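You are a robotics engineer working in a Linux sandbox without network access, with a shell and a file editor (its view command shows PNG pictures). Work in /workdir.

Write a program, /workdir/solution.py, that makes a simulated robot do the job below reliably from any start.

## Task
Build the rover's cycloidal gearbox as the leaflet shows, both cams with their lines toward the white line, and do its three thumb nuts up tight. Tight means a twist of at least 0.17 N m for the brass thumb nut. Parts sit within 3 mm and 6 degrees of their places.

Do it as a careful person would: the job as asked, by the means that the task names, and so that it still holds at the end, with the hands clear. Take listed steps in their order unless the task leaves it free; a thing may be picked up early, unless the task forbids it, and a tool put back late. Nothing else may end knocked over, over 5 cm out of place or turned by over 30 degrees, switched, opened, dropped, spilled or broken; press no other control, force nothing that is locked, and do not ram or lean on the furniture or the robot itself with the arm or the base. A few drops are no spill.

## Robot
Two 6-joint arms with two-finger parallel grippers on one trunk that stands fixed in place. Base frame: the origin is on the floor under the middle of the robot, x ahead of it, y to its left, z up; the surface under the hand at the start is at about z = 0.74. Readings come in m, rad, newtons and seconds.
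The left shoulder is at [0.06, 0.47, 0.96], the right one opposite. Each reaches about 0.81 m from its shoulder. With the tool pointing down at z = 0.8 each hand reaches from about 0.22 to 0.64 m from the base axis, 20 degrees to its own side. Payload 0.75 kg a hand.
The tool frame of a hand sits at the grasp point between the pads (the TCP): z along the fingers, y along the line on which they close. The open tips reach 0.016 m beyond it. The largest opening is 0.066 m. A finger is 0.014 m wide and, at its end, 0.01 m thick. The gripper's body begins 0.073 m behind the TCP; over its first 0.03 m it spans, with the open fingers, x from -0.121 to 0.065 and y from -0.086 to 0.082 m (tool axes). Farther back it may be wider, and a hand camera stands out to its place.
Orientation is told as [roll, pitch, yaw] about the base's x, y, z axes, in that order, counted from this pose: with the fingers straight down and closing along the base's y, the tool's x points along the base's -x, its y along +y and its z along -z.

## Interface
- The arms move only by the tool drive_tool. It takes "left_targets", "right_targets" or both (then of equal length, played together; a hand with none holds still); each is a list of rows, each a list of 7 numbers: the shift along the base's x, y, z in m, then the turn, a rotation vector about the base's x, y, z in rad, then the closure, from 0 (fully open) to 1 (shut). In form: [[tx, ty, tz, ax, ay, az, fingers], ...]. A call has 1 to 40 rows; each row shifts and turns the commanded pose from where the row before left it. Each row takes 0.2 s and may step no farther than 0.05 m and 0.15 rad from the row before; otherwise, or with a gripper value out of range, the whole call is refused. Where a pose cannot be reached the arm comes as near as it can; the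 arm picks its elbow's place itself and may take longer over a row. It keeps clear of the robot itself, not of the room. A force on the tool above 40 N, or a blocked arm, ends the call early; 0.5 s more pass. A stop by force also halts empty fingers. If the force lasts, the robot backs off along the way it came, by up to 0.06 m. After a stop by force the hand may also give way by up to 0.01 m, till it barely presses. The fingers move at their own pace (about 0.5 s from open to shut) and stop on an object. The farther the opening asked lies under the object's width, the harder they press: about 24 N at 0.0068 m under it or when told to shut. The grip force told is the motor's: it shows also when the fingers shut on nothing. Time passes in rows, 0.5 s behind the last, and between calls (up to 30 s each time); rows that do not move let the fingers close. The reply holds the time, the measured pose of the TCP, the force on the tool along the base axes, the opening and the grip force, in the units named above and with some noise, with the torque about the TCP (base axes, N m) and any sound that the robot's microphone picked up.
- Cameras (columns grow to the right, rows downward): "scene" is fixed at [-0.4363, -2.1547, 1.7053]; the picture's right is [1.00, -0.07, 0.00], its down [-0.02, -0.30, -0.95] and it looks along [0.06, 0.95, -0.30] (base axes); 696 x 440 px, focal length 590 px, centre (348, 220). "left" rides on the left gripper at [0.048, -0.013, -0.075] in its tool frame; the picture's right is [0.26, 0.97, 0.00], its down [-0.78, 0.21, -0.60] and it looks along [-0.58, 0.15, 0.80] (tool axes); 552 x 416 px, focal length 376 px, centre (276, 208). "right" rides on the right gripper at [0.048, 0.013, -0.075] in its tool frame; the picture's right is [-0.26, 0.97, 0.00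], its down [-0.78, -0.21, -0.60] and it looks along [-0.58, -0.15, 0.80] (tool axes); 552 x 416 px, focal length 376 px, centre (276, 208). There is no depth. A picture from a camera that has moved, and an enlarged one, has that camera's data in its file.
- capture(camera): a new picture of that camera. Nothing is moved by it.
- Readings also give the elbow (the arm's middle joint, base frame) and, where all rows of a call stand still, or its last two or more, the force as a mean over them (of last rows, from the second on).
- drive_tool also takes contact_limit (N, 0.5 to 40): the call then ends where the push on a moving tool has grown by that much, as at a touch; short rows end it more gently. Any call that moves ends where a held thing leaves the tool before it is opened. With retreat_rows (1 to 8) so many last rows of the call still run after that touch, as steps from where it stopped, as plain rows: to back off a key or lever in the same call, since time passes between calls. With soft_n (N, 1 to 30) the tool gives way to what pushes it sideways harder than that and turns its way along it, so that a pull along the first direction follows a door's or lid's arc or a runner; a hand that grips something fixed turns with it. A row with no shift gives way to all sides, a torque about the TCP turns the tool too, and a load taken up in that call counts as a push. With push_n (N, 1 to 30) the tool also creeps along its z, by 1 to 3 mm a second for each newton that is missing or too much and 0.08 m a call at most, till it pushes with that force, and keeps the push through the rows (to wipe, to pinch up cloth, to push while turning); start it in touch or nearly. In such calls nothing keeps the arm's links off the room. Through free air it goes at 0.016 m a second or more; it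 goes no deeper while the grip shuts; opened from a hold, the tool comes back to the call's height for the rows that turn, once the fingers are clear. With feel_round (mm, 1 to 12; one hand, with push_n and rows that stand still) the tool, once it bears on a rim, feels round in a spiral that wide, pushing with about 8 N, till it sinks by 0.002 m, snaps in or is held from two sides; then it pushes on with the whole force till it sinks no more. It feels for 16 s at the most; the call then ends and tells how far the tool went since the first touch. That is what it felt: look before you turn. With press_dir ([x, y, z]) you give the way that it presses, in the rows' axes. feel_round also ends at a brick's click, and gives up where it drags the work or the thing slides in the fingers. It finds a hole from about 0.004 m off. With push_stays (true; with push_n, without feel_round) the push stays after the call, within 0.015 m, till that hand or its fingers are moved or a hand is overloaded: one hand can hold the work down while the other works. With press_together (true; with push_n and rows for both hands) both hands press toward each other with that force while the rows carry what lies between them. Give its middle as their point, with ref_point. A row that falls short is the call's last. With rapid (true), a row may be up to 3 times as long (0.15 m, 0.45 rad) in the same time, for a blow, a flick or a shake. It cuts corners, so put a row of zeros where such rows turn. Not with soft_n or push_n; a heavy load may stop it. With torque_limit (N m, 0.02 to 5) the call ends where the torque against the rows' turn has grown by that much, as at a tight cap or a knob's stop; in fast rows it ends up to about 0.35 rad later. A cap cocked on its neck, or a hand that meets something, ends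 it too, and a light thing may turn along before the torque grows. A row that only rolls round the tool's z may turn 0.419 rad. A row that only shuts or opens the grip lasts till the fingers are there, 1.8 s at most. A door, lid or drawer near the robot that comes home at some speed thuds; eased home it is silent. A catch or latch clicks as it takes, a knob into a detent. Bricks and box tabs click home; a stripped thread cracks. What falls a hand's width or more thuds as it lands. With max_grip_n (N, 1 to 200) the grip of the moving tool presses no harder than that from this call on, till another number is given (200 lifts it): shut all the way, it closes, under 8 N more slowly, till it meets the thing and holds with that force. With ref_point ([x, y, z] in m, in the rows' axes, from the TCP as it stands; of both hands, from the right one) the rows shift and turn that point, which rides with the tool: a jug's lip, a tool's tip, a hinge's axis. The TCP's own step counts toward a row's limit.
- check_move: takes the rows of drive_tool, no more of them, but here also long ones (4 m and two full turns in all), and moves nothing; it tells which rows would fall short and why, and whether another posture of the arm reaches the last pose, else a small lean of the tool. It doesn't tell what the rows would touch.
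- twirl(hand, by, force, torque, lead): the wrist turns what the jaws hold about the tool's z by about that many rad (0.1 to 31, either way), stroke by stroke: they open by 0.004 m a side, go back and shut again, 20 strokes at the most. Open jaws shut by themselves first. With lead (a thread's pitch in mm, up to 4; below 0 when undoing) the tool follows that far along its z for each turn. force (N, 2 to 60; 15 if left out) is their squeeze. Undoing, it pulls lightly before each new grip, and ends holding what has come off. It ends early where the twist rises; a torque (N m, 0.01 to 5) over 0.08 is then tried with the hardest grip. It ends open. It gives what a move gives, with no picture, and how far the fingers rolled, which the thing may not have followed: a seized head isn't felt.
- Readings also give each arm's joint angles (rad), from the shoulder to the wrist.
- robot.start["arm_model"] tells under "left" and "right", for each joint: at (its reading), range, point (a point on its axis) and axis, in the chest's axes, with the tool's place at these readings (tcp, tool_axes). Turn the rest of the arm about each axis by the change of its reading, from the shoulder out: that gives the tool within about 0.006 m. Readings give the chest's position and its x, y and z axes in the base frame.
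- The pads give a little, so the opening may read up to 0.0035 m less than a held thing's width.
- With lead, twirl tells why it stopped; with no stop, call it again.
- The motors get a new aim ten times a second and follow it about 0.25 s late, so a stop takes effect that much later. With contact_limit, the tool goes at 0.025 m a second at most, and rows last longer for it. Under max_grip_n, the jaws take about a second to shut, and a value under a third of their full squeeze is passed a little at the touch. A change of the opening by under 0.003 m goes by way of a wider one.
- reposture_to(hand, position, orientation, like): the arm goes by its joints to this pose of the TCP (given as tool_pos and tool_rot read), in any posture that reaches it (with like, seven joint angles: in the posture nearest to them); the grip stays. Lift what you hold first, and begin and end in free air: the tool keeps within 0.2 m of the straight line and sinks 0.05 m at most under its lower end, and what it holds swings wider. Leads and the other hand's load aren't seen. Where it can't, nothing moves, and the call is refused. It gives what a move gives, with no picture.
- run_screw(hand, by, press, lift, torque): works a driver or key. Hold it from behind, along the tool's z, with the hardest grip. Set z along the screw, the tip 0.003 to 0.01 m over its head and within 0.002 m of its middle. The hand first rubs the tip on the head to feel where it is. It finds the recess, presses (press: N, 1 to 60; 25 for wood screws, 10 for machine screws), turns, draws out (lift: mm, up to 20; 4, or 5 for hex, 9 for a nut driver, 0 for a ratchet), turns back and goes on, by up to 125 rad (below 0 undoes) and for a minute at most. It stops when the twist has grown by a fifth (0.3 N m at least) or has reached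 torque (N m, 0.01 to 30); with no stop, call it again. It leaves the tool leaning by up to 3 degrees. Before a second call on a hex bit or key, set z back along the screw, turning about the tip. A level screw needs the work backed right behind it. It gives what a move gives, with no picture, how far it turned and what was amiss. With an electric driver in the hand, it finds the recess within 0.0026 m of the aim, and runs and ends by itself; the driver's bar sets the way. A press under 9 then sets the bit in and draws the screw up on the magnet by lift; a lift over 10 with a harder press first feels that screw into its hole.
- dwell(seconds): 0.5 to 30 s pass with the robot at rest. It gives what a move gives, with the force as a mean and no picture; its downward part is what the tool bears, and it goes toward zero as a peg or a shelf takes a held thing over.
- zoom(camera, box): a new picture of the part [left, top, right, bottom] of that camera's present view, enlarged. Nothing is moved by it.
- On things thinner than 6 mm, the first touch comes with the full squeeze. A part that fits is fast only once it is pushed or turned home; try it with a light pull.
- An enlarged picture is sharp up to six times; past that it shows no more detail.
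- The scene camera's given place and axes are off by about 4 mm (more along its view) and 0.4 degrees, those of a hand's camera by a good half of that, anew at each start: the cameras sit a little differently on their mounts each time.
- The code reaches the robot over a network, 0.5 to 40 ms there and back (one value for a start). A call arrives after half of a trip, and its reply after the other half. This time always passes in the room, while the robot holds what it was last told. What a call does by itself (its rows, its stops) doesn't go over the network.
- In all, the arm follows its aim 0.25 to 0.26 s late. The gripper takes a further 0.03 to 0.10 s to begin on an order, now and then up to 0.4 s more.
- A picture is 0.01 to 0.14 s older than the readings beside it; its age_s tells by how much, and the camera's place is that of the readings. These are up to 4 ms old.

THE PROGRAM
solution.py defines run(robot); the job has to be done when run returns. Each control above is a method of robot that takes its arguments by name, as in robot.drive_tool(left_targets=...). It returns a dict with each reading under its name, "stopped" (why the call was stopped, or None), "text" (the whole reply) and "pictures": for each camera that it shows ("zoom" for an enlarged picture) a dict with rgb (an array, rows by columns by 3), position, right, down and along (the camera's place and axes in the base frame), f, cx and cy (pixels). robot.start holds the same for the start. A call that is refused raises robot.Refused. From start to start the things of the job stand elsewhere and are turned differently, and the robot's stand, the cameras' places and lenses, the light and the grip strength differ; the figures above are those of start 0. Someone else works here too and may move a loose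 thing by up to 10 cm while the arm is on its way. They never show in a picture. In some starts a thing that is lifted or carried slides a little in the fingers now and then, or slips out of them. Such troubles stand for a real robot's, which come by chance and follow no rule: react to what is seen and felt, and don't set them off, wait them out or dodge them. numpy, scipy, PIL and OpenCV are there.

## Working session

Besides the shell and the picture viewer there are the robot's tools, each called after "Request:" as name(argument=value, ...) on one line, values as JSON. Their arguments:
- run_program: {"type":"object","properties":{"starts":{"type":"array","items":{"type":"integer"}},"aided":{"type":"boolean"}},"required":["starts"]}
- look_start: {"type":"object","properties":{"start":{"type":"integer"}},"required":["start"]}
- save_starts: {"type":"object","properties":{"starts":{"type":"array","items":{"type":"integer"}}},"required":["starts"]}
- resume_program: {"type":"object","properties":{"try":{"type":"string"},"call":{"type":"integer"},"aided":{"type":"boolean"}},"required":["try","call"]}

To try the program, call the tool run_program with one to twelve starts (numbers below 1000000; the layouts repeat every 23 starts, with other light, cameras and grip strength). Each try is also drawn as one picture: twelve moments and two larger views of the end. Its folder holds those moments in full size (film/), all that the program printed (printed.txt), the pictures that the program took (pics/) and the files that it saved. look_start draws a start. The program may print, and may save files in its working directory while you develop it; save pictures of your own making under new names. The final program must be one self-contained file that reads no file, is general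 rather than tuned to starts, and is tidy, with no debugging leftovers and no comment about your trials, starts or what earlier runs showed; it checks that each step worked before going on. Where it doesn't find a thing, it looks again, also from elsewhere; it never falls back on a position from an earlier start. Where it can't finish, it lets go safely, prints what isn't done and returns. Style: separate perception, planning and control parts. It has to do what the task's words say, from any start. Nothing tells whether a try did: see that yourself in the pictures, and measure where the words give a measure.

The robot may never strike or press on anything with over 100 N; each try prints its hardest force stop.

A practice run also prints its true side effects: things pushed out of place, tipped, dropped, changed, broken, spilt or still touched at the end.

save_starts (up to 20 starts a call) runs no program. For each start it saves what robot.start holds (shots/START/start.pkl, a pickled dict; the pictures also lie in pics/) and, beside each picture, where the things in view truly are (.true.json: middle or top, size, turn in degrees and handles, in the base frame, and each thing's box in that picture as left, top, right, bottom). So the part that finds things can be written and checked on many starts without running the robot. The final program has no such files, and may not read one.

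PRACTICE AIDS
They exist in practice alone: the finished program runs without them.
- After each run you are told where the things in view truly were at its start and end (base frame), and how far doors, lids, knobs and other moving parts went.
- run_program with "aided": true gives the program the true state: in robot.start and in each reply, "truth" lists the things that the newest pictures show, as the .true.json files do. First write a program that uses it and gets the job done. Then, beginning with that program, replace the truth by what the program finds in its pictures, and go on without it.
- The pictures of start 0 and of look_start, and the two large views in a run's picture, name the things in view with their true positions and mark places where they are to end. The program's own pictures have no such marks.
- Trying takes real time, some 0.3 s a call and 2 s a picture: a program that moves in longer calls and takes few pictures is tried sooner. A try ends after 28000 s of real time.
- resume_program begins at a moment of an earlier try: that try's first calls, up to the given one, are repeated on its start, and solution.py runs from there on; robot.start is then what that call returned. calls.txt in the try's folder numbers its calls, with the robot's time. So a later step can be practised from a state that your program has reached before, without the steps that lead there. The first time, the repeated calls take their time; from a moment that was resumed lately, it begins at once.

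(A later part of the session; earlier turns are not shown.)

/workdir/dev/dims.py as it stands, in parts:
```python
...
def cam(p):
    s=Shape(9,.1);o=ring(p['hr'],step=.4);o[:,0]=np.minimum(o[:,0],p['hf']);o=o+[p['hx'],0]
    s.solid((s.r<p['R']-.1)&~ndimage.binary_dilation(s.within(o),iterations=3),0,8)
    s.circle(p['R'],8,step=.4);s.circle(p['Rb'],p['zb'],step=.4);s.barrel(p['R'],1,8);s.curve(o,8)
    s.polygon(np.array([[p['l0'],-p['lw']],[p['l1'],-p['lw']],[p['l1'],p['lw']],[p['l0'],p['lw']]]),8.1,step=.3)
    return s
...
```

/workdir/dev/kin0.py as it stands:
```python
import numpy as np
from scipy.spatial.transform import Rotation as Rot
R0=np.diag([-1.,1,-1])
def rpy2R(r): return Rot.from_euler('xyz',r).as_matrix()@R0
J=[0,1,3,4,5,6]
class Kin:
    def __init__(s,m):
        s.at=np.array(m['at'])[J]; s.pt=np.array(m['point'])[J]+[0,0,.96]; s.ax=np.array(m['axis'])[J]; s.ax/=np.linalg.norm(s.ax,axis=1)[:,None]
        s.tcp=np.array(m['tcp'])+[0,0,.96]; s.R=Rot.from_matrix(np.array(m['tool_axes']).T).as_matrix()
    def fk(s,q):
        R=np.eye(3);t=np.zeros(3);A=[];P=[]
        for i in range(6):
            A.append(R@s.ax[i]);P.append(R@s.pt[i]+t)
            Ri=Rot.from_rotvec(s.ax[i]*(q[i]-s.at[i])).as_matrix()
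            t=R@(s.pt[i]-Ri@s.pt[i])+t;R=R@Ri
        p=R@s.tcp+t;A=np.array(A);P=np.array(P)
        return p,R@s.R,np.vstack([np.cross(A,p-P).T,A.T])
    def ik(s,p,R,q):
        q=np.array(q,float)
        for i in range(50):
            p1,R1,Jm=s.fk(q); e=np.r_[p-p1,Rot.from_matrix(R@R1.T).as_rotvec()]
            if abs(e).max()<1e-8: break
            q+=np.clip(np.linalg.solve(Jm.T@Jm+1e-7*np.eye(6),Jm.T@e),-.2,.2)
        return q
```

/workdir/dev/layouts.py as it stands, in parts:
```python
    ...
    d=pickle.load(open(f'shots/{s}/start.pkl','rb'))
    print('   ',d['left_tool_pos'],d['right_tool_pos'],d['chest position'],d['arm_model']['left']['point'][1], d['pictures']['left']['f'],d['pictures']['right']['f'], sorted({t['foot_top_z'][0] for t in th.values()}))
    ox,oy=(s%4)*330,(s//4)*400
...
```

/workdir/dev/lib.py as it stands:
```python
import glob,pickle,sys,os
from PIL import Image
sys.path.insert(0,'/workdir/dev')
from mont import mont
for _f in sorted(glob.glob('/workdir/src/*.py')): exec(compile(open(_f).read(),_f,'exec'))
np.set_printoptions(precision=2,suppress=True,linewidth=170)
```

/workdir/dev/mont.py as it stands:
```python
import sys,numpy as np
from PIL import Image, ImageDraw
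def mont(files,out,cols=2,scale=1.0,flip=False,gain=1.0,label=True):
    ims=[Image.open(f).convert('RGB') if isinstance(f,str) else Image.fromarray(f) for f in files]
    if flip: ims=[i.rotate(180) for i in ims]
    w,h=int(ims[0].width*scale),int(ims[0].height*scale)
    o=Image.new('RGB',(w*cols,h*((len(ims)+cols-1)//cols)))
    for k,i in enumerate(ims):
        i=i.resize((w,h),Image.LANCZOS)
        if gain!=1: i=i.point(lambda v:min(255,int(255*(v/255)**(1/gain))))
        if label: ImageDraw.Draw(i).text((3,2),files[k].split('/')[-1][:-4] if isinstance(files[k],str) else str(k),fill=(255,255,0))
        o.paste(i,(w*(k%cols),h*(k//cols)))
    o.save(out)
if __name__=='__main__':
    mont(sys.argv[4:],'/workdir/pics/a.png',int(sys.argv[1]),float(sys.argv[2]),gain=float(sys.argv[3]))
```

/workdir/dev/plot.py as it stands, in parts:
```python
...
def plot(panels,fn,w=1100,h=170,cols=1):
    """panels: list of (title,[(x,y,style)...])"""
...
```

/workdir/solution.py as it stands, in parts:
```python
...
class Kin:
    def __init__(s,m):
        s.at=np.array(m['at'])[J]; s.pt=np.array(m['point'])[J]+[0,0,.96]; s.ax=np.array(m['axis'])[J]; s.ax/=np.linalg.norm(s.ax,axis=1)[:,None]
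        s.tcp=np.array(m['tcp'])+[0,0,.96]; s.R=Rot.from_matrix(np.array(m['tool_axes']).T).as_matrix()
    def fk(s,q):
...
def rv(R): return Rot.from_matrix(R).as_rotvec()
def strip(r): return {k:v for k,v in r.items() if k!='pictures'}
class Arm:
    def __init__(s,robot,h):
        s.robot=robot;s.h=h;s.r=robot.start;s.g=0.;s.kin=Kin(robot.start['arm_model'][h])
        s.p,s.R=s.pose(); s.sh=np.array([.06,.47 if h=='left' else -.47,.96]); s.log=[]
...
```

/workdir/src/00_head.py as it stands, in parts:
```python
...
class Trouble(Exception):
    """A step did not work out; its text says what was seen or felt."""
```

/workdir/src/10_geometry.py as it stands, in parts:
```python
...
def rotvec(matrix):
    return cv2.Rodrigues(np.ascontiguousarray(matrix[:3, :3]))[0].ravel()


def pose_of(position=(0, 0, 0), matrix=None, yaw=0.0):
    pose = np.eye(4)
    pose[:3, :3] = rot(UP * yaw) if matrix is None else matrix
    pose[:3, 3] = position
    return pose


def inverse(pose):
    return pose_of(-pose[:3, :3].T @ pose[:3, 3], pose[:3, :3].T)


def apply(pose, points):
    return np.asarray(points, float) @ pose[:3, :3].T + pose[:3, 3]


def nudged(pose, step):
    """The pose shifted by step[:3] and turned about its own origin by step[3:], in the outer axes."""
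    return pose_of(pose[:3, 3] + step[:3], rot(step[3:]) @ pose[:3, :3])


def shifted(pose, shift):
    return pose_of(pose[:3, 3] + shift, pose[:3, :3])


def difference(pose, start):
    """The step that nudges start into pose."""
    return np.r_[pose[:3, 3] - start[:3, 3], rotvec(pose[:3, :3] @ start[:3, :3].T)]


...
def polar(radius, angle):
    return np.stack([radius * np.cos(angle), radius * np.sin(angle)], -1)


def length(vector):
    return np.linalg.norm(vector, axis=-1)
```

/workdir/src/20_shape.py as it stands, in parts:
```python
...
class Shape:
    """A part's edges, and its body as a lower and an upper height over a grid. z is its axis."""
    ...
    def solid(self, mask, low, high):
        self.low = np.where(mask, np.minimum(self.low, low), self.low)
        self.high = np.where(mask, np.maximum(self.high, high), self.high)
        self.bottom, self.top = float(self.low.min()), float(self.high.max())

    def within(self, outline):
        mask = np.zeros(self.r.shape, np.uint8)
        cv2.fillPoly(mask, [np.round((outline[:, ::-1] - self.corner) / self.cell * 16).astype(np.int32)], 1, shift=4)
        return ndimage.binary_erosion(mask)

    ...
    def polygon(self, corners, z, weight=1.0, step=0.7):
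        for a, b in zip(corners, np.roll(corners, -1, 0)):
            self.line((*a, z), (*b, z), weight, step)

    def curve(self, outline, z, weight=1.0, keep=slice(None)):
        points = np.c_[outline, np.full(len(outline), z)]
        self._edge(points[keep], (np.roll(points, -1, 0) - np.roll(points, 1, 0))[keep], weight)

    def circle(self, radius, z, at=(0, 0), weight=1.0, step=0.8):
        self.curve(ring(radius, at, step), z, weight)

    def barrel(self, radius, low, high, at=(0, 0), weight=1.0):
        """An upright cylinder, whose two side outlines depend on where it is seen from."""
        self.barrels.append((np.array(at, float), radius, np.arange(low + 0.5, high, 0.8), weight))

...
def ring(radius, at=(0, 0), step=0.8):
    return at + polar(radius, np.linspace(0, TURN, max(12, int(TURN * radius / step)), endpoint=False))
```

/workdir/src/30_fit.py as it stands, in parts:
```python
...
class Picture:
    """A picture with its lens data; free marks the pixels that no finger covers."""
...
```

```bash
cd /workdir/dev; cat > an5.py <<'EOF'
from lib import *
for s in (0,1,4):
    out,am,logs=pickle.load(open(f'/workdir/runs/006_start{s}/log.pkl','rb'))
    for h in('left','right'):
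        D=[(p*1000,R,pic['position']*1000,np.c_[pic['right'],pic['down'],pic['along']]) for hh,q,(p,R),_,pic,tr in out if hh==h]
        C0=D[0][1].T@D[0][3]
        def res(x): return np.concatenate([np.r_[c-p-R@x[:3]-x[3:6],1000*rotvec(rot(x[6:9])@R@rot(x[9:])@C0@C.T)] for p,R,c,C in D]+[x[3:6]*.01,x[6:9]*1])
        r=least_squares(res,np.zeros(12));print(s,h,r.x[:6],r.x[6:9]*1000,r.fun[:-6].reshape(-1,6).std(0))
log=pickle.load(open('/workdir/runs/005_start0/log.pkl','rb'))
print(np.array([r['right_tool_rot'] for _,_,r in log[2:30]]).T*1000)
print(np.array([r['left_tool_rot'] for _,_,r in log[2:30]]).T*1000)
print(np.array([r['left_tool_pos'] for _,_,r in log[2:22]]).T*1000)
EOF
python3 an5.py
```

```text
0 left [ 47.82 -12.47 -74.75  -0.47  -0.39  -0.09] [ 0.93 -0.06 -0.4 ] [0.18 0.19 0.12 0.53 0.68 0.57]
0 right [ 47.77  12.64 -74.91   1.06  -1.07   1.64] [ 0.31 -0.33  0.67] [0.12 0.17 0.1  0.74 0.49 0.68]
1 left [ 47.62 -12.52 -74.52   0.57  -0.52   0.11] [-0.24  2.45 -0.03] [0.13 0.17 0.13 0.43 0.5  0.6 ]
1 right [ 47.75  12.72 -75.35   0.73   1.45   1.44] [-0.22  1.93  1.54] [0.14 0.14 0.15 0.5  0.68 0.66]
4 left [ 47.76 -12.61 -75.19  -0.55   0.37  -0.56] [ 1.09  1.17 -0.52] [0.17 0.12 0.12 0.59 0.42 0.62]
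4 right [ 47.81  12.71 -74.75  -0.43  -1.43   1.92] [1.23 1.63 1.25] [0.15 0.17 0.15 0.58 0.4  0.63]
[[  -2.   -2.   -2.   -2.   -2.   -2.   -2.   -2.   -2.   -2.   -2.   -2.   -2.   -2.   -2.   -2.   -2.   -2.   -2.   -2.   -2.   -2.   -2.   -2.   -2.   -2.   -2.
    -2.]
 [-318. -319. -320. -320. -320. -320. -321. -320. -321. -321. -321. -321. -321. -321. -321. -323. -323. -323. -323. -323. -323. -323. -323. -323. -323. -323. -323.
  -323.]
 [ 801.  801.  803.  803.  803.  803.  803.  803.  803.  803.  803.  803.  803.  806.  806.  806.  804.  804.  804.  806.  806.  806.  806.  806.  806.  806.  806.
   805.]]
[[16. 16. 16. 16. 16. 16. 16. 16. 16. 16. 16. 16. 16. 16. 16. 16. 16. 16. 16. 16. 16. 16. 16. 16. 16. 16. 16. 16.]
 [16. 16. 16. 16. 16. 16. 16. 16. 16. 16. 16. 16. 16. 16. 16. 16. 16. 16. 16. 16. 16. 16. 16. 16. 16. 16. 16. 16.]
 [-2. -2. -2. -2. -2. -2. -2. -2. -2. -2. -2. -2. -2. -2. -2. -2. -2. -2. -2. -2. -2. -2. -2. -2. -2. -2. -2. -2.]]
[[ 351.2  351.2  351.2  351.2  351.1  351.1  351.1  351.1  351.1  351.1  351.1  351.   351.   351.   351.   351.   351.   351.   351.   351. ]
 [ 228.   228.   228.   228.   228.   228.   228.   228.   228.   228.   228.   228.   228.   228.   228.   228.   228.   228.   228.   228. ]
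 [1076.2 1076.2 1076.2 1076.1 1076.1 1076.1 1076.1 1076.1 1076.1 1076.1 1076.  1076.  1076.  1076.  1076.  1076.  1076.  1076.  1076.  1076. ]]
```

```bash
cd /workdir/dev; cat > an6.py <<'EOF'
from lib import *
from kin0 import Kin,rpy2R,J
from plot import plot
rows=[]
for s in (0,1,4):
    out,am,logs=pickle.load(open(f'/workdir/runs/006_start{s}/log.pkl','rb'))
    for h in('left','right'):
        k=Kin(am[h]);prev=None
        for p,R,r in logs[h]:
            q=k.ik(np.array(r[h+'_tool_pos']),rpy2R(r[h+'_tool_rot']),np.array(r[h+'_joint angles'])[J]);qc=k.ik(p,R,q)
            if prev is not None:
                qb=k.ik(p+(prev[0]-p)*.1,rot(rotvec(prev[1]@R.T)*.1)@R,qc)
                rows.append(np.r_[s,h=='left',q,(q-qc)*1000,(qc-qb),length(np.array(r[h+'_force'])),-k.fk(q)[2][2]])
            prev=(p,R)
A=np.array(rows);P=[]
for j in range(6):
    up=A[:,14+j]>.003;dn=A[:,14+j]<-.003;x=A[:,21+j] if j in(1,2,3,4) else A[:,2+j]
    P.append(('e%d vs lever (blue +, red -)'%j,[(x[up],A[up,8+j],1),(x[dn],A[dn,8+j],1)]))
P.append(('force vs elbow',[(A[:,4],A[:,20],1)]))
plot(P,'/workdir/pics/a.png',cols=2,h=200)
print(am['left']['range'])
EOF
python3 an6.py
```

```text
[[-3.05433, 3.05433], [-1.81514, 1.22173], [0.0, 0.0], [0.03491, 3.10669], [-3.05433, 3.05433], [-1.8326, 2.19911], [-3.05433, 3.05433]]
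```

View /workdir/pics/a.png

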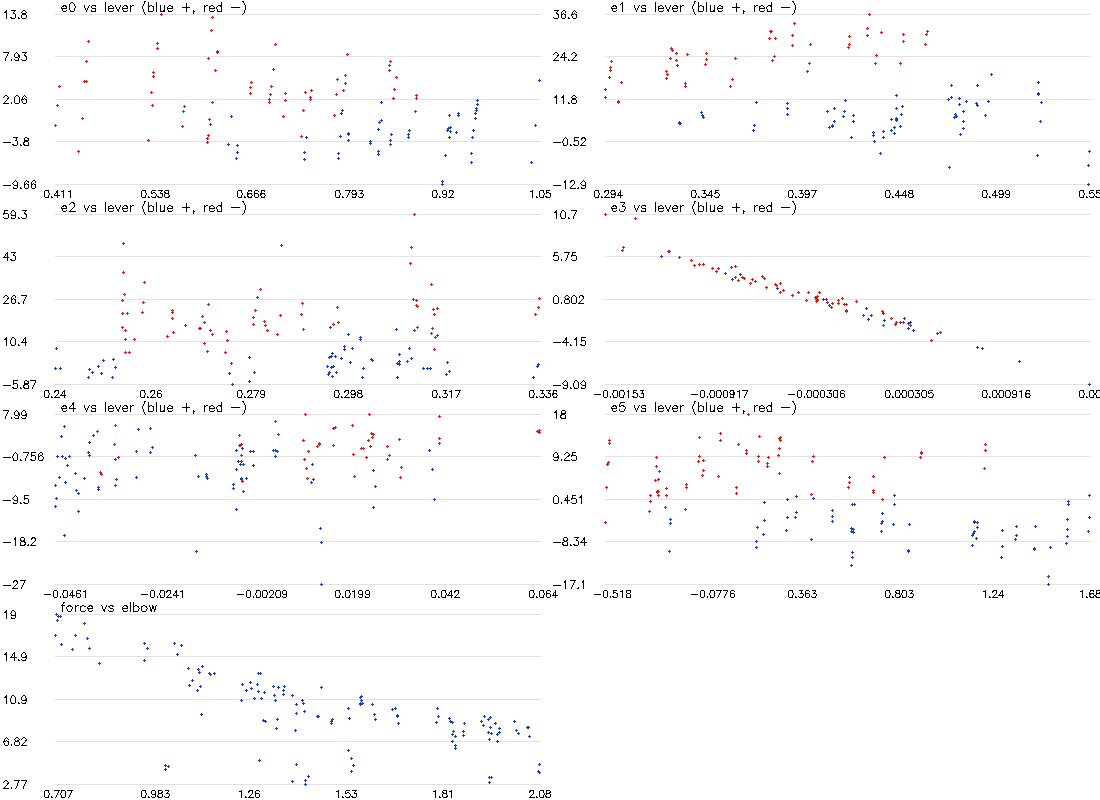

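```bash
cd /workdir
cat > src/22_parts.py <<'EOF'
PLATE_HEIGHT = 60.0
ECCENTRIC = 2.5
LAYER = 8.0
PINS = polar(38.0, np.arange(7) * TURN / 7)
STUDS = polar(60.0, 30 * DEG + np.arange(3) * TURN / 3)
DRIVE_HOLES = polar(20.0, np.arange(6) * TURN / 6)
SHOULDER_Z, STUD_TOP = 22.4, 43.9


def d_outline(radius, flat, x=0.0):
    outline = ring(radius, step=0.5)
    return np.c_[np.minimum(outline[:, 0], flat) + x, outline[:, 1]]


def bar(x0, x1, half):
    return np.array([[x0, -half], [x1, -half], [x1, half], [x0, half]])


def housing_shape():
    """The plate with its shaft, pins and studs. The origin is the shaft's foot; x runs along the white line."""
    shape = Shape(70, 0.25)
    shape.solid(shape.r < 68.6, -7.4, 0)
    shape.circle(68.95, -0.6)
    shape.circle(68.95, -7.4, weight=0.6)
    shape.polygon(bar(5.9, 28.0, 1.05), 0.1, weight=2)
    for at in PINS:
        shape.solid(np.hypot(shape.x - at[0], shape.y - at[1]) < 2.8, 0, 20.6)
        shape.barrel(3, 0, 19.8, at)
        shape.circle(3, 0, at, 0.7)
        shape.circle(3, 19.9, at)
    for at in STUDS:
        distance = np.hypot(shape.x - at[0], shape.y - at[1])
        shape.solid(distance < 5.8, 0, SHOULDER_Z - 0.4)
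        shape.solid(distance < 2.75, 0, STUD_TOP - 0.4)
        shape.barrel(6, 0, SHOULDER_Z - 0.5, at)
        shape.circle(6, 0, at, 0.7)
        shape.circle(6, SHOULDER_Z - 0.5, at)
        shape.barrel(2.92, SHOULDER_Z, STUD_TOP - 1, at)
        shape.circle(2.05, STUD_TOP, at, 0.6)
    shaft = d_outline(4, 2.55)
    shape.solid(shape.within(shaft), 0, 15.2)
    shape.curve(shaft, 0, 0.7)
    shape.curve(shaft, 15.15)
    shape.barrel(4, 0, 15, weight=0.5)
    return shape


def cam_shape(hole_x, line_from):
    shape, hole = Shape(8.7, 0.1), d_outline(4.3, 2.82, hole_x)
    shape.solid((shape.r < 8.5) & ~ndimage.binary_dilation(shape.within(hole), iterations=3), 0, LAYER)
    shape.circle(8.6, LAYER, step=0.5)
    shape.circle(8.6, 0, step=0.5)
    shape.barrel(8.6, 0, LAYER)
    shape.curve(hole, LAYER)
    shape.polygon(bar(line_from, 8.15, 0.8), LAYER + 0.1, step=0.5)
    return shape


def bearing_shape():
    shape = Shape(12.7, 0.1)
    shape.solid((shape.r < 12.45) & (shape.r > 9.0), 0.8, LAYER - 0.85)
    shape.solid((shape.r < 11.7) & (shape.r > 9.8), 0, LAYER)
    for radius, z, weight in ((12.55, 7.15, 0.6), (12.55, 0.7, 0.6), (10.0, 8, 1), (11.45, 8, 1), (8.87, 7.2, 0.6), (8.87, 0.8, 0.6)):
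        shape.circle(radius, z, weight=weight, step=0.6)
    shape.barrel(12.55, 0.8, 7.2)
    return shape


def disc_shape(valley):
    """A six-lobed cycloid with a valley at this angle; the drive holes begin on x."""
    t = np.linspace(0, TURN, 264, endpoint=False)
    path, normal = 38 * np.exp(1j * t) - ECCENTRIC * np.exp(7j * t), 38 * np.exp(1j * t) - 7 * ECCENTRIC * np.exp(7j * t)
    rim = (path - 8.4 * normal / abs(normal)) * np.exp(1j * valley)
    shape, outline = Shape(32.2, 0.15), np.c_[rim.real, rim.imag]
    body = shape.within(outline) & (shape.r > 13.0)
    for z in (0, LAYER):
        shape.curve(outline, z)
        shape.circle(12.85, z)
        for at in DRIVE_HOLES:
            shape.circle(5.4, z, at, 1 if z else 0.5)
            body &= np.hypot(shape.x - at[0], shape.y - at[1]) > 5.55
    shape.solid(body, 0, LAYER)
    return shape


def roller_shape():
    shape = Shape(8.1, 0.1)
    shape.solid((shape.r < 7.9) & (shape.r > 3.4), 1.4, 20.5)
    shape.solid((shape.r < 6.4) & (shape.r > 4.4), 0, 22)
    for radius, z, weight in ((8, 20.5, 1), (8, 1.4, 1), (6.5, 22, 0.6), (4.3, 22, 0.6), (3.3, 21, 1.3)):
        shape.circle(radius, z, weight=weight, step=0.5)
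    shape.barrel(8, 1.5, 20.5)
    return shape


def hub_shape():
    shape, hexagon = Shape(25.7, 0.15), polar(10.9, np.arange(6) * TURN / 6)
    shape.solid(shape.r < 25.35, 14.9, 18.7)
    shape.solid(shape.r < 12.7, 14.9, 28.7)
    shape.solid(shape.within(hexagon), 14.9, 45.6)
    for radius, z, weight in ((25.5, 14.9, 1), (25.5, 18.75, 1), (24.85, 19.4, 0.5), (12.85, 19.4, 0.6), (12.85, 28.7, 0.7)):
        shape.circle(radius, z, weight=weight)
    shape.barrel(12.85, 19.4, 28.7)
    shape.polygon(hexagon * 0.955, 46, 2)
    for corner in hexagon:
        shape.line((*corner, 31), (*corner, 45))
    for at in DRIVE_HOLES:
        shape.solid(np.hypot(shape.x - at[0], shape.y - at[1]) < 2.35, 0.3, 15)
        shape.barrel(2.5, 1.5, 15, at, 1.5)
    return shape


def cover_shape():
    """Two rings and three arms; the first arm lies along x."""
    shape = Shape(69.2, 0.25)
    body = (shape.r < 46.9) & (shape.r > 34.3) | (shape.r < 23.4)
    for angle in np.arange(3) * TURN / 3:
        turn = rot(UP * angle)[:2, :2]
        u, v = (turn[0, k] * shape.x + turn[1, k] * shape.y for k in (0, 1))
        body = (body | (np.hypot(u - np.clip(u, 0, 60), v) < 8.8)) & (np.hypot(u - 60, v) > 3.7)
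        for z in (0, LAYER):
            shape.circle(3.5, z, turn @ [60, 0], 1.5 if z else 0.5)
            shape.curve((polar(9, np.linspace(-1.5, 1.5, 34)) + [60, 0]) @ turn.T, z, keep=slice(1, -1))
            for side, (start, end) in itertools.product((-9, 9), ((23, 32), (47.5, 59))):
                shape.line((*turn @ [start, side], z), (*turn @ [end, side], z))
            for radius, gap in ((47.15, 0.21), (34.05, 0.29), (23.6, 0.42)):
                shape.curve(polar(radius, angle + np.linspace(gap, TURN / 3 - gap, int(radius * 2))), z, keep=slice(1, -1))
    shape.circle(14.6, 0)
    shape.circle(14.6, LAYER)
    shape.solid(body & (shape.r > 14.85), 0, LAYER)
    return shape


def nut_shape():
    shape = Shape(12.5, 0.1)
    shape.solid((shape.r < 11.8) & (shape.r > 3.45), 5.5, 15)
    shape.solid((shape.r < 11.2) & (shape.r > 3.45), 5.5, 16)
    shape.solid((shape.r < 6.5) & (shape.r > 3.45), 0, 16)
    shape.circle(11.3, 16, step=0.5)
    shape.circle(3.3, 16, weight=1.5, step=0.4)
    shape.circle(12.1, 5.5, weight=0.4)
    shape.barrel(12.2, 6.5, 15, weight=0.5)
    return shape


def finger_corners(opening, side, depth=62.0):
    """The corners of one finger in the tool frame, from its tip back by depth."""
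    return np.array([[i * (FINGER_HALF + 0.3 * d), side * (opening / 2 + j * (1.5 + 0.45 * d)), TIP - d]
                     for d in (0, depth) for i in (-1, 1) for j in (0, 1)])


TIP, FINGER_HALF = 16.0, 5.0


EOF
cat > src/50_arm.py <<'EOF'
# ======================================================================================
# Control: one arm
# ======================================================================================

FINGERS_DOWN = np.diag([-1.0, 1.0, -1.0])
MOVING_JOINTS = [0, 1, 3, 4, 5, 6]
MAX_OPENING = 66.0


class Linkage:
    """The arm's kinematics, from the model that the robot tells."""

    def __init__(self, model, chest):
        self.rest = np.array(model["at"])[MOVING_JOINTS]
        self.limits = np.array(model["range"])[MOVING_JOINTS]
        self.points = apply(chest, np.array(model["point"])[MOVING_JOINTS] * 1000)
        axes = np.array(model["axis"])[MOVING_JOINTS] @ chest[:3, :3].T
        self.axes = axes / length(axes)[:, None]
        self.tool = chest @ pose_of(np.array(model["tcp"]) * 1000, rot(rotvec(np.array(model["tool_axes"], float).T)))
        self.shoulder = self.points[1]
        self.hand_length = length(self.tool[:3, 3] - self.points[4])

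    def forward(self, joints):
        """The tool's pose and its Jacobian."""
        turn, shift, axes, points = np.eye(3), np.zeros(3), np.empty((6, 3)), np.empty((6, 3))
        for k in range(6):
            axes[k], points[k] = turn @ self.axes[k], turn @ self.points[k] + shift
            turn = turn @ rot(self.axes[k] * (joints[k] - self.rest[k]))
            shift = points[k] - turn @ self.points[k]
        pose = pose_of(shift, turn) @ self.tool
        return pose, np.vstack([np.cross(axes, pose[:3, 3] - points).T, axes.T])

    def solve(self, pose, joints):
        """The joint angles for a pose, found from the given ones on; None where there are none."""
        joints, scale = np.array(joints, float), np.array([1, 1, 1, 200, 200, 200.0])
        for _ in range(40):
            reached, jacobian = self.forward(joints)
            miss, jacobian = difference(pose, reached) * scale, jacobian * scale[:, None]
            if abs(miss).max() < 0.005:
                return joints
            step = np.linalg.solve(jacobian.T @ jacobian + 0.5 * np.eye(6), jacobian.T @ miss)
            joints += step * min(1, 0.4 / abs(step).max())
        return None

    def stretch(self, pose):
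        """The distance from shoulder to wrist."""
        return length(pose[:3, 3] - self.hand_length * pose[:3, 2] - self.shoulder)

    def bearing(self, point):
        return np.arctan2(point[1] - self.shoulder[1], point[0] - self.shoulder[0])


class Arm:
    """Moves one soft arm. It keeps track of the command and takes up the joints' friction."""

    def __init__(self, robot, side):
        self.robot, self.side, start = robot, side, robot.start
        chest = pose_of(np.array(start["chest position"]) * 1000, rot(rotvec(np.array(start["chest axes"], float).T)))
        self.linkage = Linkage(start["arm_model"][side], chest)
        self.offsets = np.zeros(6)
        self.closure = 0.0
        self.log = []
        self.read(start)
        self.command = self.joints.copy()
        given = start["pictures"][side]
        camera = pose_of(np.array(given["position"]) * 1000, rot(rotvec(np.c_[given["right"], given["down"], given["along"]])))
        self.given_mount = self.mount = inverse(self.tool()) @ camera
        self.sag = np.array([0, 15, 11, 0, -1, 0]) / 1000
        self.slack = np.array([5.5, 14, 11, 1.5, 2.5, 6.5]) / 1000

    def read(self, reply):
        roll, pitch, yaw = reply[f"{self.side}_tool_rot"]
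        turn = rot([0, 0, yaw]) @ rot([0, pitch, 0]) @ rot([roll, 0, 0]) @ FINGERS_DOWN
        angles = np.array(reply[f"{self.side}_joint angles"])[MOVING_JOINTS]
        joints = self.linkage.solve(pose_of(np.array(reply[f"{self.side}_tool_pos"]) * 1000, turn), angles)
        self.joints = angles if joints is None else joints
        self.opening = reply[f"{self.side}_gripper_width"] * 1000
        self.reply = reply

    def tool(self):
        """Where the tool truly is, as far as calibration tells."""
        return self.linkage.forward(self.joints + self.offsets)[0]

    def camera(self):
        return self.tool() @ self.mount

    def joints_for(self, pose, near=None):
        joints = self.linkage.solve(pose, (self.joints if near is None else near) + self.offsets)
        if joints is None:
            raise Trouble(f"the {self.side} arm cannot reach a pose")
        return joints - self.offsets

    def reposture(self, pose):
        turn = pose[:3, :3] @ FINGERS_DOWN
        angles = [np.arctan2(turn[2, 1], turn[2, 2]), -np.arcsin(turn[2, 0]), np.arctan2(turn[1, 0], turn[0, 0])]
        self.read(self.robot.reposture_to(hand=self.side, position=(pose[:3, 3] / 1000).tolist(), orientation=[float(a) for a in angles]))
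        self.command = self.linkage.solve(pose, self.joints)

    def play(self, commands, **options):
        """Sends joint commands, one a row."""
        for first in range(0, len(commands), 40):
            chunk = commands[first:first + 40]
            poses = [self.linkage.forward(joints)[0] for joints in [self.command, *chunk]]
            steps = [difference(b, a) for a, b in zip(poses, poses[1:])]
            rows = [[*(step[:3] / 1000).tolist(), *step[3:].tolist(), float(self.closure)] for step in steps]
            before = self.joints
            self.read(self.robot.drive_tool(**{f"{self.side}_targets": rows}, **options))
            self.log.append((np.array([self.command, *chunk]), before, self.joints, self.reply["time_s"], self.reply[f"{self.side}_force"]))
            self.command = np.array(chunk[-1])
            if self.reply["stopped"]:
                self.command = self.joints.copy()
                raise Trouble(self.reply["stopped"])

    def route(self, poses, speed=45.0):
        """Joint angles along straight lines through the poses, one set a row, easing off toward the end."""
        here, joints, path = self.linkage.forward(self.command + self.sag + self.offsets)[0], self.command + self.sag, []
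        for number, pose in enumerate(poses):
            step = difference(pose, here)
            count = int(np.ceil(max(length(step[:3]) / speed, length(step[3:]) / 0.135, 0.01)))
            shares = np.arange(1, count + 1) / count
            if number == len(poses) - 1 and count > 1:
                shares = np.r_[shares[:-1], 1 - 0.3 / count, 1]
            for share in shares:
                joints = self.joints_for(nudged(here, step * share), joints)
                path.append(joints)
            here = pose
        return path

    def travel(self, *poses, speed=45.0):
        self.play([joints - self.sag for joints in self.route(poses, speed)])

    def inch(self, pose, speed=4.0, hold=1):
        """A short straight move: every joint first takes up its slack, and is relaxed at the end."""
        start, goal = self.joints, self.joints_for(pose)
        lead = self.slack * np.clip((goal - start) / (0.04 * self.slack + 2e-4), -1, 1) - self.sag
        count = int(np.ceil(max(length(difference(pose, self.tool()) * [1, 1, 1, 60, 60, 60]) / speed, 1)))
        path = [start + (goal - start) * share + lead for share in np.linspace(0, 1, count + 1)]
        self.play(path + path[-1:] * hold + [goal - self.sag])

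    def capture(self):
        return Picture(self.robot.capture(camera=self.side)["pictures"][self.side])


EOF
cat > dev/build.py <<'EOF'
import glob,sys
src=''.join(open(f).read() for f in sorted(glob.glob('/workdir/src/*.py')))
for extra in sys.argv[1:]: src+='\n'+open(extra).read()
open('/workdir/solution.py','w').write(src.rstrip()+'\n')
compile(src,'solution.py','exec');print(len(src.splitlines()),'lines')
EOF
cat > dev/x1.py <<'EOF'
import pickle
from PIL import Image
def tool_pose(arm,point,tilt,swing=0.,roll=0.):
    return pose_of(point,rot(UP*(arm.linkage.bearing(point)+swing))@rot([0,-tilt,0])@rot(UP*roll)@FINGERS_DOWN)
def run(robot):
    rng=np.random.default_rng(1);out=[];fine=[]
    arms={h:Arm(robot,h) for h in('left','right')}
    home=lambda a:pose_of((300,300 if a.side=='left' else -300,1030),FINGERS_DOWN)
    def shot(a,tag):
        d=robot.capture(camera=a.side)['pictures'][a.side];out.append((tag,a.side,a.joints.copy(),a.command.copy(),a.opening,{k:v for k,v in d.items() if k!='rgb'}))
    for a in arms.values(): a.reposture(home(a))
    for a in arms.values():
        for g in(0,.6):
            a.closure=g;a.play([a.command]*3);shot(a,'fing')
        a.closure=0;n=0
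        while n<12:
            T=tool_pose(a,np.array([450,-20,800.]),rng.uniform(-.15,.5),rng.uniform(-.6,.6),rng.uniform(-1.3,1.3));cam=T@a.mount
            T=shifted(T,T[:3,3]-cam[:3,3]-cam[:3,2]*rng.uniform(220,300))
            if a.linkage.stretch(T)>585 or T[2,3]<890 or T[0,3]>480: continue
            a.travel(T);shot(a,'far');n+=1
        T=tool_pose(a,np.array([420,-10 if a.side=='right' else 10,900.]),.25)
        a.travel(T);shot(a,'near')
        for k in range(10 if a.side=='right' else 5):
            G=shifted(T,rng.uniform(-1,1,3)*[3,3,6])
            for it in range(3):
                a.inch(G,hold=1+k%2);fine.append((a.side,k,it,difference(a.tool(),G)))
            shot(a,'near')
        a.travel(home(a))
    L,R=arms['left'],arms['right'];L.closure=.6
    R.travel(tool_pose(R,np.array([275,-140,950.]),.9,.35))
    for yaw in(-.2,-1.77):
        L.travel(pose_of((330,0,950),rot(UP*yaw)@FINGERS_DOWN));shot(R,'side');out.append(('L',L.joints.copy(),L.opening))
        robot.zoom(camera='right',box=[190,130,330,235])
    pickle.dump((out,fine,{k:v for k,v in robot.start.items()},{h:a.log for h,a in arms.items()}),open('log.pkl','wb'))
EOF
python3 dev/build.py dev/x1.py
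```

```text
680 lines
```

Request:
run_program(starts=[0,1,4])

```text
start 0: the program ran to its end; ended at 147 s after 131 calls; force stops 0; side effects: none; picture: runs/008_start0/film.png
truly, at the start (base frame, m): ball bearing middle [0.329, -0.073, 0.744], turned 72.0 degrees; orange lobed disc middle [0.398, 0.292, 0.744], turned 38.0 degrees; red cam middle [0.395, -0.195, 0.744], turned -34.0 degrees; ball bearing middle [0.514, -0.304, 0.744], turned -61.0 degrees; blue lobed disc middle [0.49, -0.219, 0.744], turned 167.0 degrees; white roller middle [0.478, 0.301, 0.751], turned 126.0 degrees; white roller middle [0.567, 0.367, 0.751], turned 75.0 degrees; white roller middle [0.519, 0.246, 0.751], turned -129.0 degrees; white roller middle [0.321, 0.126, 0.751], turned 136.0 degrees; white roller middle [0.548, 0.123, 0.751], turned -97.0 degrees; white roller middle [0.648, 0.239, 0.751], turned 3.0 degrees; white roller middle [0.373, 0.077, 0.751], turned -170.0 degrees; output hub middle [0.431, 0.158, 0.763], turned -77.0 degrees; green gearbox cover middle [0.402, -0.416, 0.744], turned 160.0 degrees; brass thumb nut middle [0.607, 0.016, 0.748], turned -168.0 degrees; brass thumb nut middle [0.362, 0.18, 0.748], turned 2.0 degrees
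truly, at the end (base frame, m): gold cam middle [0.289, 0.236, 0.744], turned -33.0 degrees; orange lobed disc middle [0.398, 0.292, 0.744], turned 38.0 degrees; ball bearing middle [0.514, -0.304, 0.744], turned -61.0 degrees; blue lobed disc middle [0.49, -0.219, 0.744], turned 167.0 degrees; white roller middle [0.478, 0.301, 0.751], turned 126.0 degrees; white roller middle [0.567, 0.367, 0.751], turned 75.0 degrees; white roller middle [0.519, 0.246, 0.751], turned -129.0 degrees; white roller middle [0.548, 0.123, 0.751], turned -97.0 degrees; white roller middle [0.648, 0.239, 0.751], turned 3.0 degrees; output hub middle [0.431, 0.158, 0.763], turned -77.0 degrees; green gearbox cover middle [0.402, -0.416, 0.744], turned 160.0 degrees; brass thumb nut middle [0.607, 0.016, 0.748], turned -168.0 degrees; brass thumb nut middle [0.362, 0.18, 0.748], turned 2.0 degrees; brass thumb nut middle [0.325, -0.122, 0.748], turned -126.0 degrees; gearbox leaflet middle [0.768, -0.059, 0.873], turned -81.0 degrees

start 1: the program ran to its end; ended at 147 s after 131 calls; force stops 0; side effects: none; picture: runs/008_start1/film.png
truly, at the start (base frame, m): gold cam middle [0.549, -0.134, 0.744], turned 163.0 degrees; ball bearing middle [0.322, 0.073, 0.744], turned -142.0 degrees; orange lobed disc middle [0.321, 0.289, 0.744], turned -61.0 degrees; red cam middle [0.401, 0.188, 0.744], turned 38.0 degrees; ball bearing middle [0.368, -0.289, 0.744], turned 153.0 degrees; blue lobed disc middle [0.489, -0.212, 0.744], turned 93.0 degrees; white roller middle [0.451, 0.128, 0.751], turned -108.0 degrees; white roller middle [0.56, 0.127, 0.751], turned 87.0 degrees; white roller middle [0.644, 0.238, 0.751], turned -99.0 degrees; white roller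 middle [0.475, 0.312, 0.751], turned 172.0 degrees; white roller middle [0.373, 0.015, 0.751], turned -149.0 degrees; white roller middle [0.525, 0.119, 0.751], turned 98.0 degrees; white roller middle [0.44, 0.212, 0.751], turned -47.0 degrees; output hub middle [0.516, 0.239, 0.763], turned -120.0 degrees; green gearbox cover middle [0.55, -0.373, 0.744], turned -162.0 degrees; brass thumb nut middle [0.367, -0.048, 0.748], turned -79.0 degrees
truly, at the end (base frame, m): orange lobed disc middle [0.321, 0.289, 0.744], turned -61.0 degrees; red cam middle [0.401, 0.188, 0.744], turned 38.0 degrees; blue lobed disc middle [0.489, -0.212, 0.744], turned 93.0 degrees; white roller middle [0.451, 0.128, 0.751], turned -108.0 degrees; white roller middle [0.644, 0.238, 0.751], turned -99.0 degrees; white roller middle [0.475, 0.312, 0.751], turned 172.0 degrees; white roller middle [0.44, 0.212, 0.751], turned -47.0 degrees; output hub middle [0.516, 0.239, 0.763], turned -120.0 degrees; green gearbox cover middle [0.55, -0.373, 0.744], turned -162.0 degrees; brass thumb nut middle [0.422, 0.283, 0.748], turned -63.0 degrees; brass thumb nut middle [0.613, 0.042, 0.748], turned -166.0 degrees

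start 4: the program ran to its end; ended at 147 s after 131 calls; force stops 0; side effects: none; picture: runs/008_start4/film.png
truly, at the start (base frame, m): gold cam middle [0.514, -0.139, 0.744], turned 120.0 degrees; ball bearing middle [0.517, 0.305, 0.744], turned 77.0 degrees; orange lobed disc middle [0.608, 0.346, 0.744], turned -136.0 degrees; red cam middle [0.576, -0.065, 0.744], turned 103.0 degrees; ball bearing middle [0.326, -0.233, 0.744], turned -58.0 degrees; blue lobed disc middle [0.59, -0.155, 0.744], turned -34.0 degrees; white roller middle [0.386, 0.344, 0.751], turned 66.0 degrees; white roller middle [0.367, 0.144, 0.751], turned 104.0 degrees; white roller middle [0.405, 0.146, 0.751], turned -99.0 degrees; white roller middle [0.392, 0.187, 0.751], turned -65.0 degrees; white roller middle [0.65, 0.107, 0.751], turned -21.0 degrees; white roller middle [0.502, 0.175, 0.751], turned 115.0 degrees; white roller middle [0.312, 0.378, 0.751], turned -18.0 degrees; output hub middle [0.412, 0.452, 0.763], turned 39.0 degrees; green gearbox cover middle [0.488, -0.375, 0.744], turned -36.0 degrees; brass thumb nut middle [0.306, 0.028, 0.748], turned 31.0 degrees
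truly, at the end (base frame, m): gold cam middle [0.514, -0.139, 0.744], turned 120.0 degrees; ball bearing middle [0.517, 0.305, 0.744], turned 77.0 degrees; orange lobed disc middle [0.608, 0.346, 0.744], turned -136.0 degrees; red cam middle [0.576, -0.065, 0.744], turned 103.0 degrees; ball bearing middle [0.326, -0.233, 0.744], turned -58.0 degrees; blue lobed disc middle [0.59, -0.155, 0.744], turned -34.0 degrees; white roller middle [0.386, 0.344, 0.751], turned 66.0 degrees; white roller middle [0.367, 0.144, 0.751], turned 104.0 degrees; white roller middle [0.405, 0.146, 0.751], turned -99.0 degrees; white roller middle [0.392, 0.187, 0.751], turned -65.0 degrees; white roller middle [0.65, 0.107, 0.751], turned -21.0 degrees; white roller middle [0.502, 0.175, 0.751], turned 115.0 degrees; white roller middle [0.312, 0.378, 0.751], turned -18.0 degrees; output hub middle [0.412, 0.452, 0.763], turned 39.0 degrees; green gearbox cover middle [0.488, -0.375, 0.744], turned -36.0 degrees; brass thumb nut middle [0.306, 0.028, 0.748], turned 31.0 degrees
```

```bash
cd /workdir/dev; cat > an7.py <<'EOF'
from lib import *
for s in(0,1,4):
    out,fine,start,logs=pickle.load(open(f'/workdir/runs/008_start{s}/log.pkl','rb'))
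    for side in('left','right'):
        for it in range(3):
            E=np.array([d for h,k,i,d in fine if i==it and h==side]);print(s,side,it,'rms',np.sqrt((E**2).mean(0))*[1,1,1,1e3,1e3,1e3],'mean',E.mean(0)[:3])
    L=[l for l in logs['right'] if len(l[0])<9][-31:]
    if s==0:
      for c,b,a,t,f in L[:15]: print('want',(c[-1]+np.array([0,15,11,0,-1,0])/1000-b)*1000,'err',(a-c[-1])*1000-[0,15,11,0,-1,0],len(c),t)
EOF
python3 an7.py; cd ../runs/008_start4/pics; python3 /workdir/dev/mont.py 2 1 1.7 $(ls *zoom.png) $(ls *_right.png | tail -4 | head -3) $(ls *_left.png | sed -n 6p)
```

```text
0 left 0 rms [0.66 1.68 5.02 8.   7.2  2.31] mean [ 0.05  1.15 -4.75]
0 left 1 rms [0.71 1.13 4.78 6.53 5.99 0.7 ] mean [ 0.27  0.64 -4.09]
0 left 2 rms [0.73 1.22 5.38 6.93 6.47 1.05] mean [-0.15  1.   -5.33]
0 right 0 rms [1.2  0.95 3.76 6.43 4.47 1.45] mean [ 0.42  0.56 -2.35]
0 right 1 rms [1.   0.83 3.94 7.15 6.22 2.38] mean [-0.03  0.04 -3.1 ]
0 right 2 rms [0.52 0.79 3.48 6.54 4.95 2.61] mean [ 0.09 -0.05 -2.95]
want [-135.03  157.91 -281.3   124.99    1.31 -764.84] err [ 4.22 -3.07  9.32  0.29 -4.25  6.76] 7 89.2
want [-0.93 -5.28 -5.78 -1.19  9.08 -3.19] err [-1.47  5.69 -9.38  0.15  0.69 -0.65] 6 90.8
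want [ 1.47 -5.69  9.38 -0.16 -0.69  0.65] err [ 2.02  5.95  3.78 -1.23  1.27  5.27] 5 92.1
want [-2.02 -5.95 -3.78  1.23 -1.27 -5.28] err [ 1.21  6.2  -6.56 -0.55  3.37  2.25] 6 93.7
want [-0.84  4.09 -1.52  0.44 -5.58 -1.84] err [ 0.92 13.15 -8.26 -0.44  3.11  1.93] 6 95.2
want [ -0.92 -13.14   8.23   0.44  -3.1   -1.93] err [ 0.45 11.54 -0.45 -0.26  6.91  1.41] 7 96.9
want [ -0.45 -11.54   0.45   0.26  -6.91  -1.41] err [ 0.    8.48  4.87  0.06 -4.34 -0.13] 7 98.7
want [ 2.64 -5.59 -5.06 -0.78  1.65  3.  ] err [ -0.46   7.16 -11.09  -0.12   2.93   0.44] 6 100.2
want [ 0.46 -7.16 11.09  0.12 -2.93 -0.44] err [ 0.9   7.    1.47  0.12  0.53 -0.26] 5 101.6
want [-0.9  -7.   -1.47 -0.12 -0.53  0.26] err [ 0.6   5.01 -9.39 -0.4   4.38  1.59] 6 103.1
want [ -2.71  -2.35  15.84   0.97 -13.5   -3.86] err [ 1.1   4.1  -5.62 -2.76  0.54  3.1 ] 6 104.7
want [-1.1  -4.11  5.65  2.76 -0.56 -3.1 ] err [ 0.56  3.48 -4.15 -2.65 -4.31  2.54] 6 106.2
want [-0.56 -3.48  4.14  2.66  4.32 -2.55] err [-0.34  2.53  1.17 -3.21 -1.68  0.95] 6 107.7
want [ -8.09 -11.52   4.25   5.5    5.26 -10.1 ] err [ 0.47 11.28  2.22 -3.21 -0.52  0.73] 6 109.3
want [ -0.47 -11.28  -2.22   3.21   0.52  -0.73] err [ -1.19  10.88 -10.19   3.04   7.33  -4.51] 6 110.8
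1 left 0 rms [0.9  0.8  5.1  7.3  6.58 1.84] mean [-0.23  0.46 -4.99]
1 left 1 rms [1.23 1.19 4.83 7.   7.28 1.99] mean [ 0.15 -0.28 -3.83]
1 left 2 rms [0.61 0.72 2.43 4.48 3.6  3.83] mean [ 0.45 -0.34 -2.33]
1 right 0 rms [1.11 1.19 5.05 8.36 6.11 3.16] mean [ 0.11 -0.65 -4.61]
1 right 1 rms [1.03 1.05 5.16 8.46 6.92 3.09] mean [ 0.02 -0.48 -4.38]
1 right 2 rms [1.04 1.16 5.12 6.44 5.84 2.4 ] mean [-0.18 -0.43 -4.66]
4 left 0 rms [0.63 0.76 3.68 5.36 4.77 1.62] mean [ 0.25  0.44 -3.61]
4 left 1 rms [1.43 1.84 5.2  8.61 8.08 1.35] mean [-1.19  1.34 -4.87]
4 left 2 rms [0.61 0.78 3.16 4.61 3.85 1.9 ] mean [-0.43  0.41 -3.09]
4 right 0 rms [1.34 0.86 4.09 6.35 6.56 2.83] mean [-1.07 -0.19 -3.39]
4 right 1 rms [0.93 0.83 4.2  6.2  4.47 3.25] mean [-0.78 -0.38 -3.78]
4 right 2 rms [1.08 1.01 3.92 6.62 5.   2.78] mean [-0.61 -0.38 -3.47]
```

View /workdir/pics/a.png

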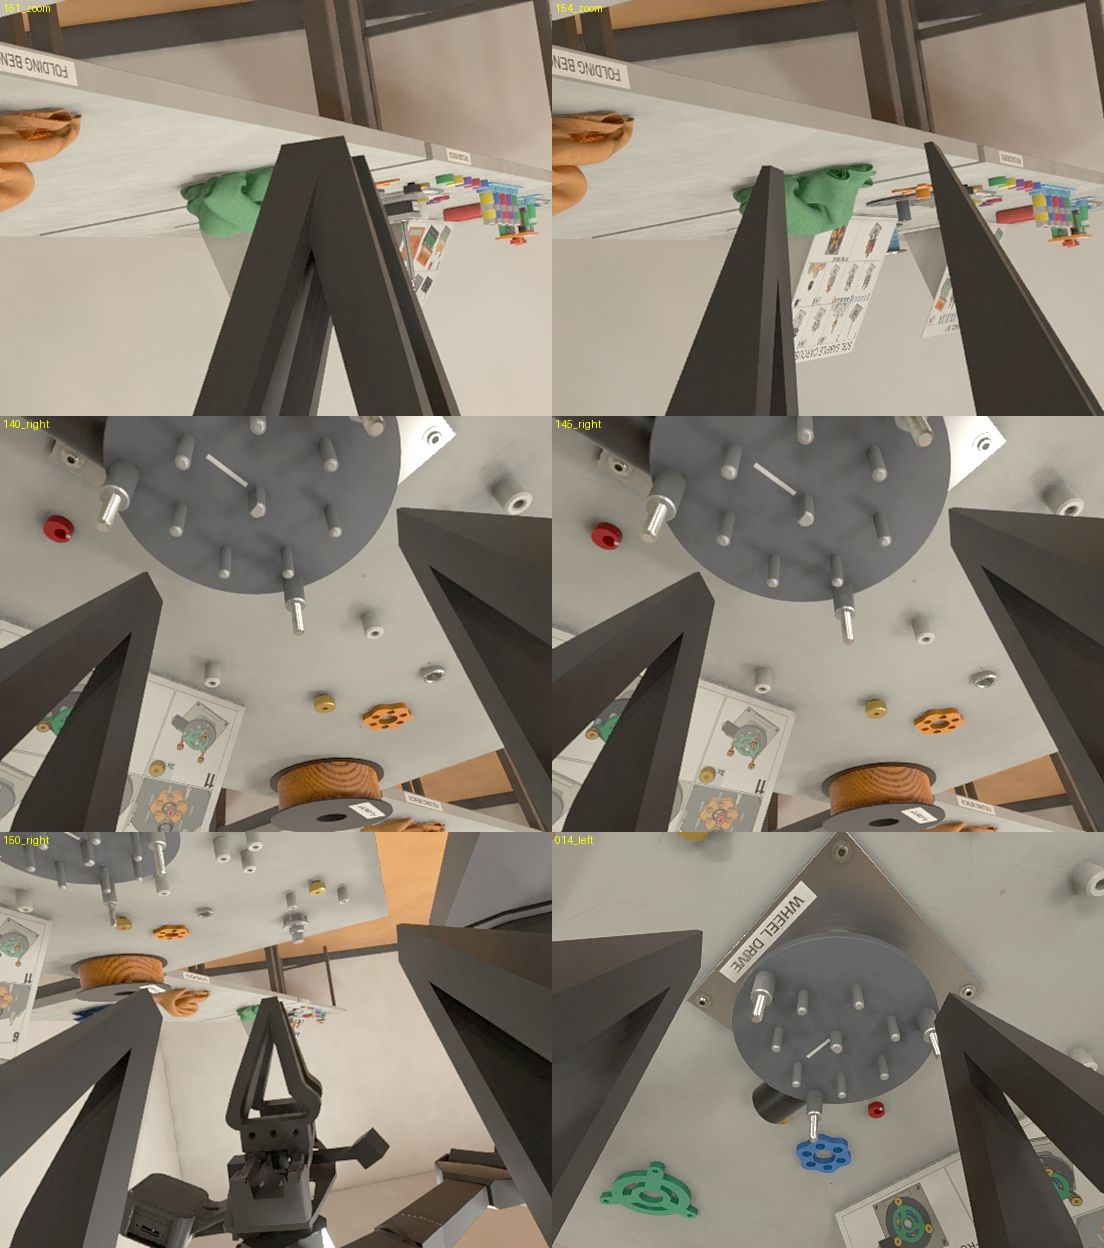

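```bash
cd /workdir; cat > dev/x2.py <<'EOF'
import pickle
def tool_pose(arm,point,tilt,swing=0.,roll=0.):
    return pose_of(point,rot(UP*(arm.linkage.bearing(point)+swing))@rot([0,-tilt,0])@rot(UP*roll)@FINGERS_DOWN)
def run(robot):
    a=Arm(robot,'right');a.reposture(pose_of((300,-300,1030),FINGERS_DOWN));out=[]
    a.travel(tool_pose(a,np.array([440,-20,890.]),.2));q0=a.command.copy();E=np.eye(6)/1000
    def rec(tag): out.append((tag,a.command.copy(),a.joints.copy(),strip(a.reply)))
    strip=lambda r:{k:v for k,v in r.items() if k.startswith('right') or k=='time_s'}
    robot.dwell(seconds=10)
    mode=int(abs(robot.start['right_tool_pos'][1]*1e4))
    mode={534:0,730:1,940:2}.get(mode,{533:0,729:1,939:2}.get(mode,0));print(mode)
    if mode==0:
      for j,st,n in((4,1,8),(3,1,8),(0,1.5,8),(2,3,9),(1,3.5,9)):
        for v in list(range(1,n+1))+list(range(n-1,-n-1,-1))+list(range(-n+1,1)):
            a.play([q0+E[j]*st*v]);rec(j)
    if mode==1:
      for j,amp in((1,30),(2,25),(4,10),(0,12)):
        for n in(1,2,4,8):
            for v in(1,0,-1,0,1,0,-1,0):
                c=a.command;g=q0+E[j]*amp*v;a.play([c+(g-c)*(k+1)/n for k in range(n)]);rec((j,n))
    if mode==2:
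      rng=np.random.default_rng(0);b=np.array([6,16,12,2,3,7])/1000
      for pat in([2,-1.7,1.4,-1.1,.8,-.5,0],[1,2,1,-.8,-1.6,-.8,.6,1.2,.6,-.4,-.8,-.4,0],[1.5,1.5,-1.2,-1.2,.9,.9,-.6,-.6,0]):
        for k in range(12):
            a.play([q0+rng.uniform(-2,2,6)*b]);a.play([q0+b*v for v in pat]);rec(len(pat))
      for k in range(10): a.read(robot.dwell(seconds=1));rec('d')
    pickle.dump((out,q0),open('log.pkl','wb'))
EOF
python3 dev/build.py dev/x2.py
```

```text
673 lines
```

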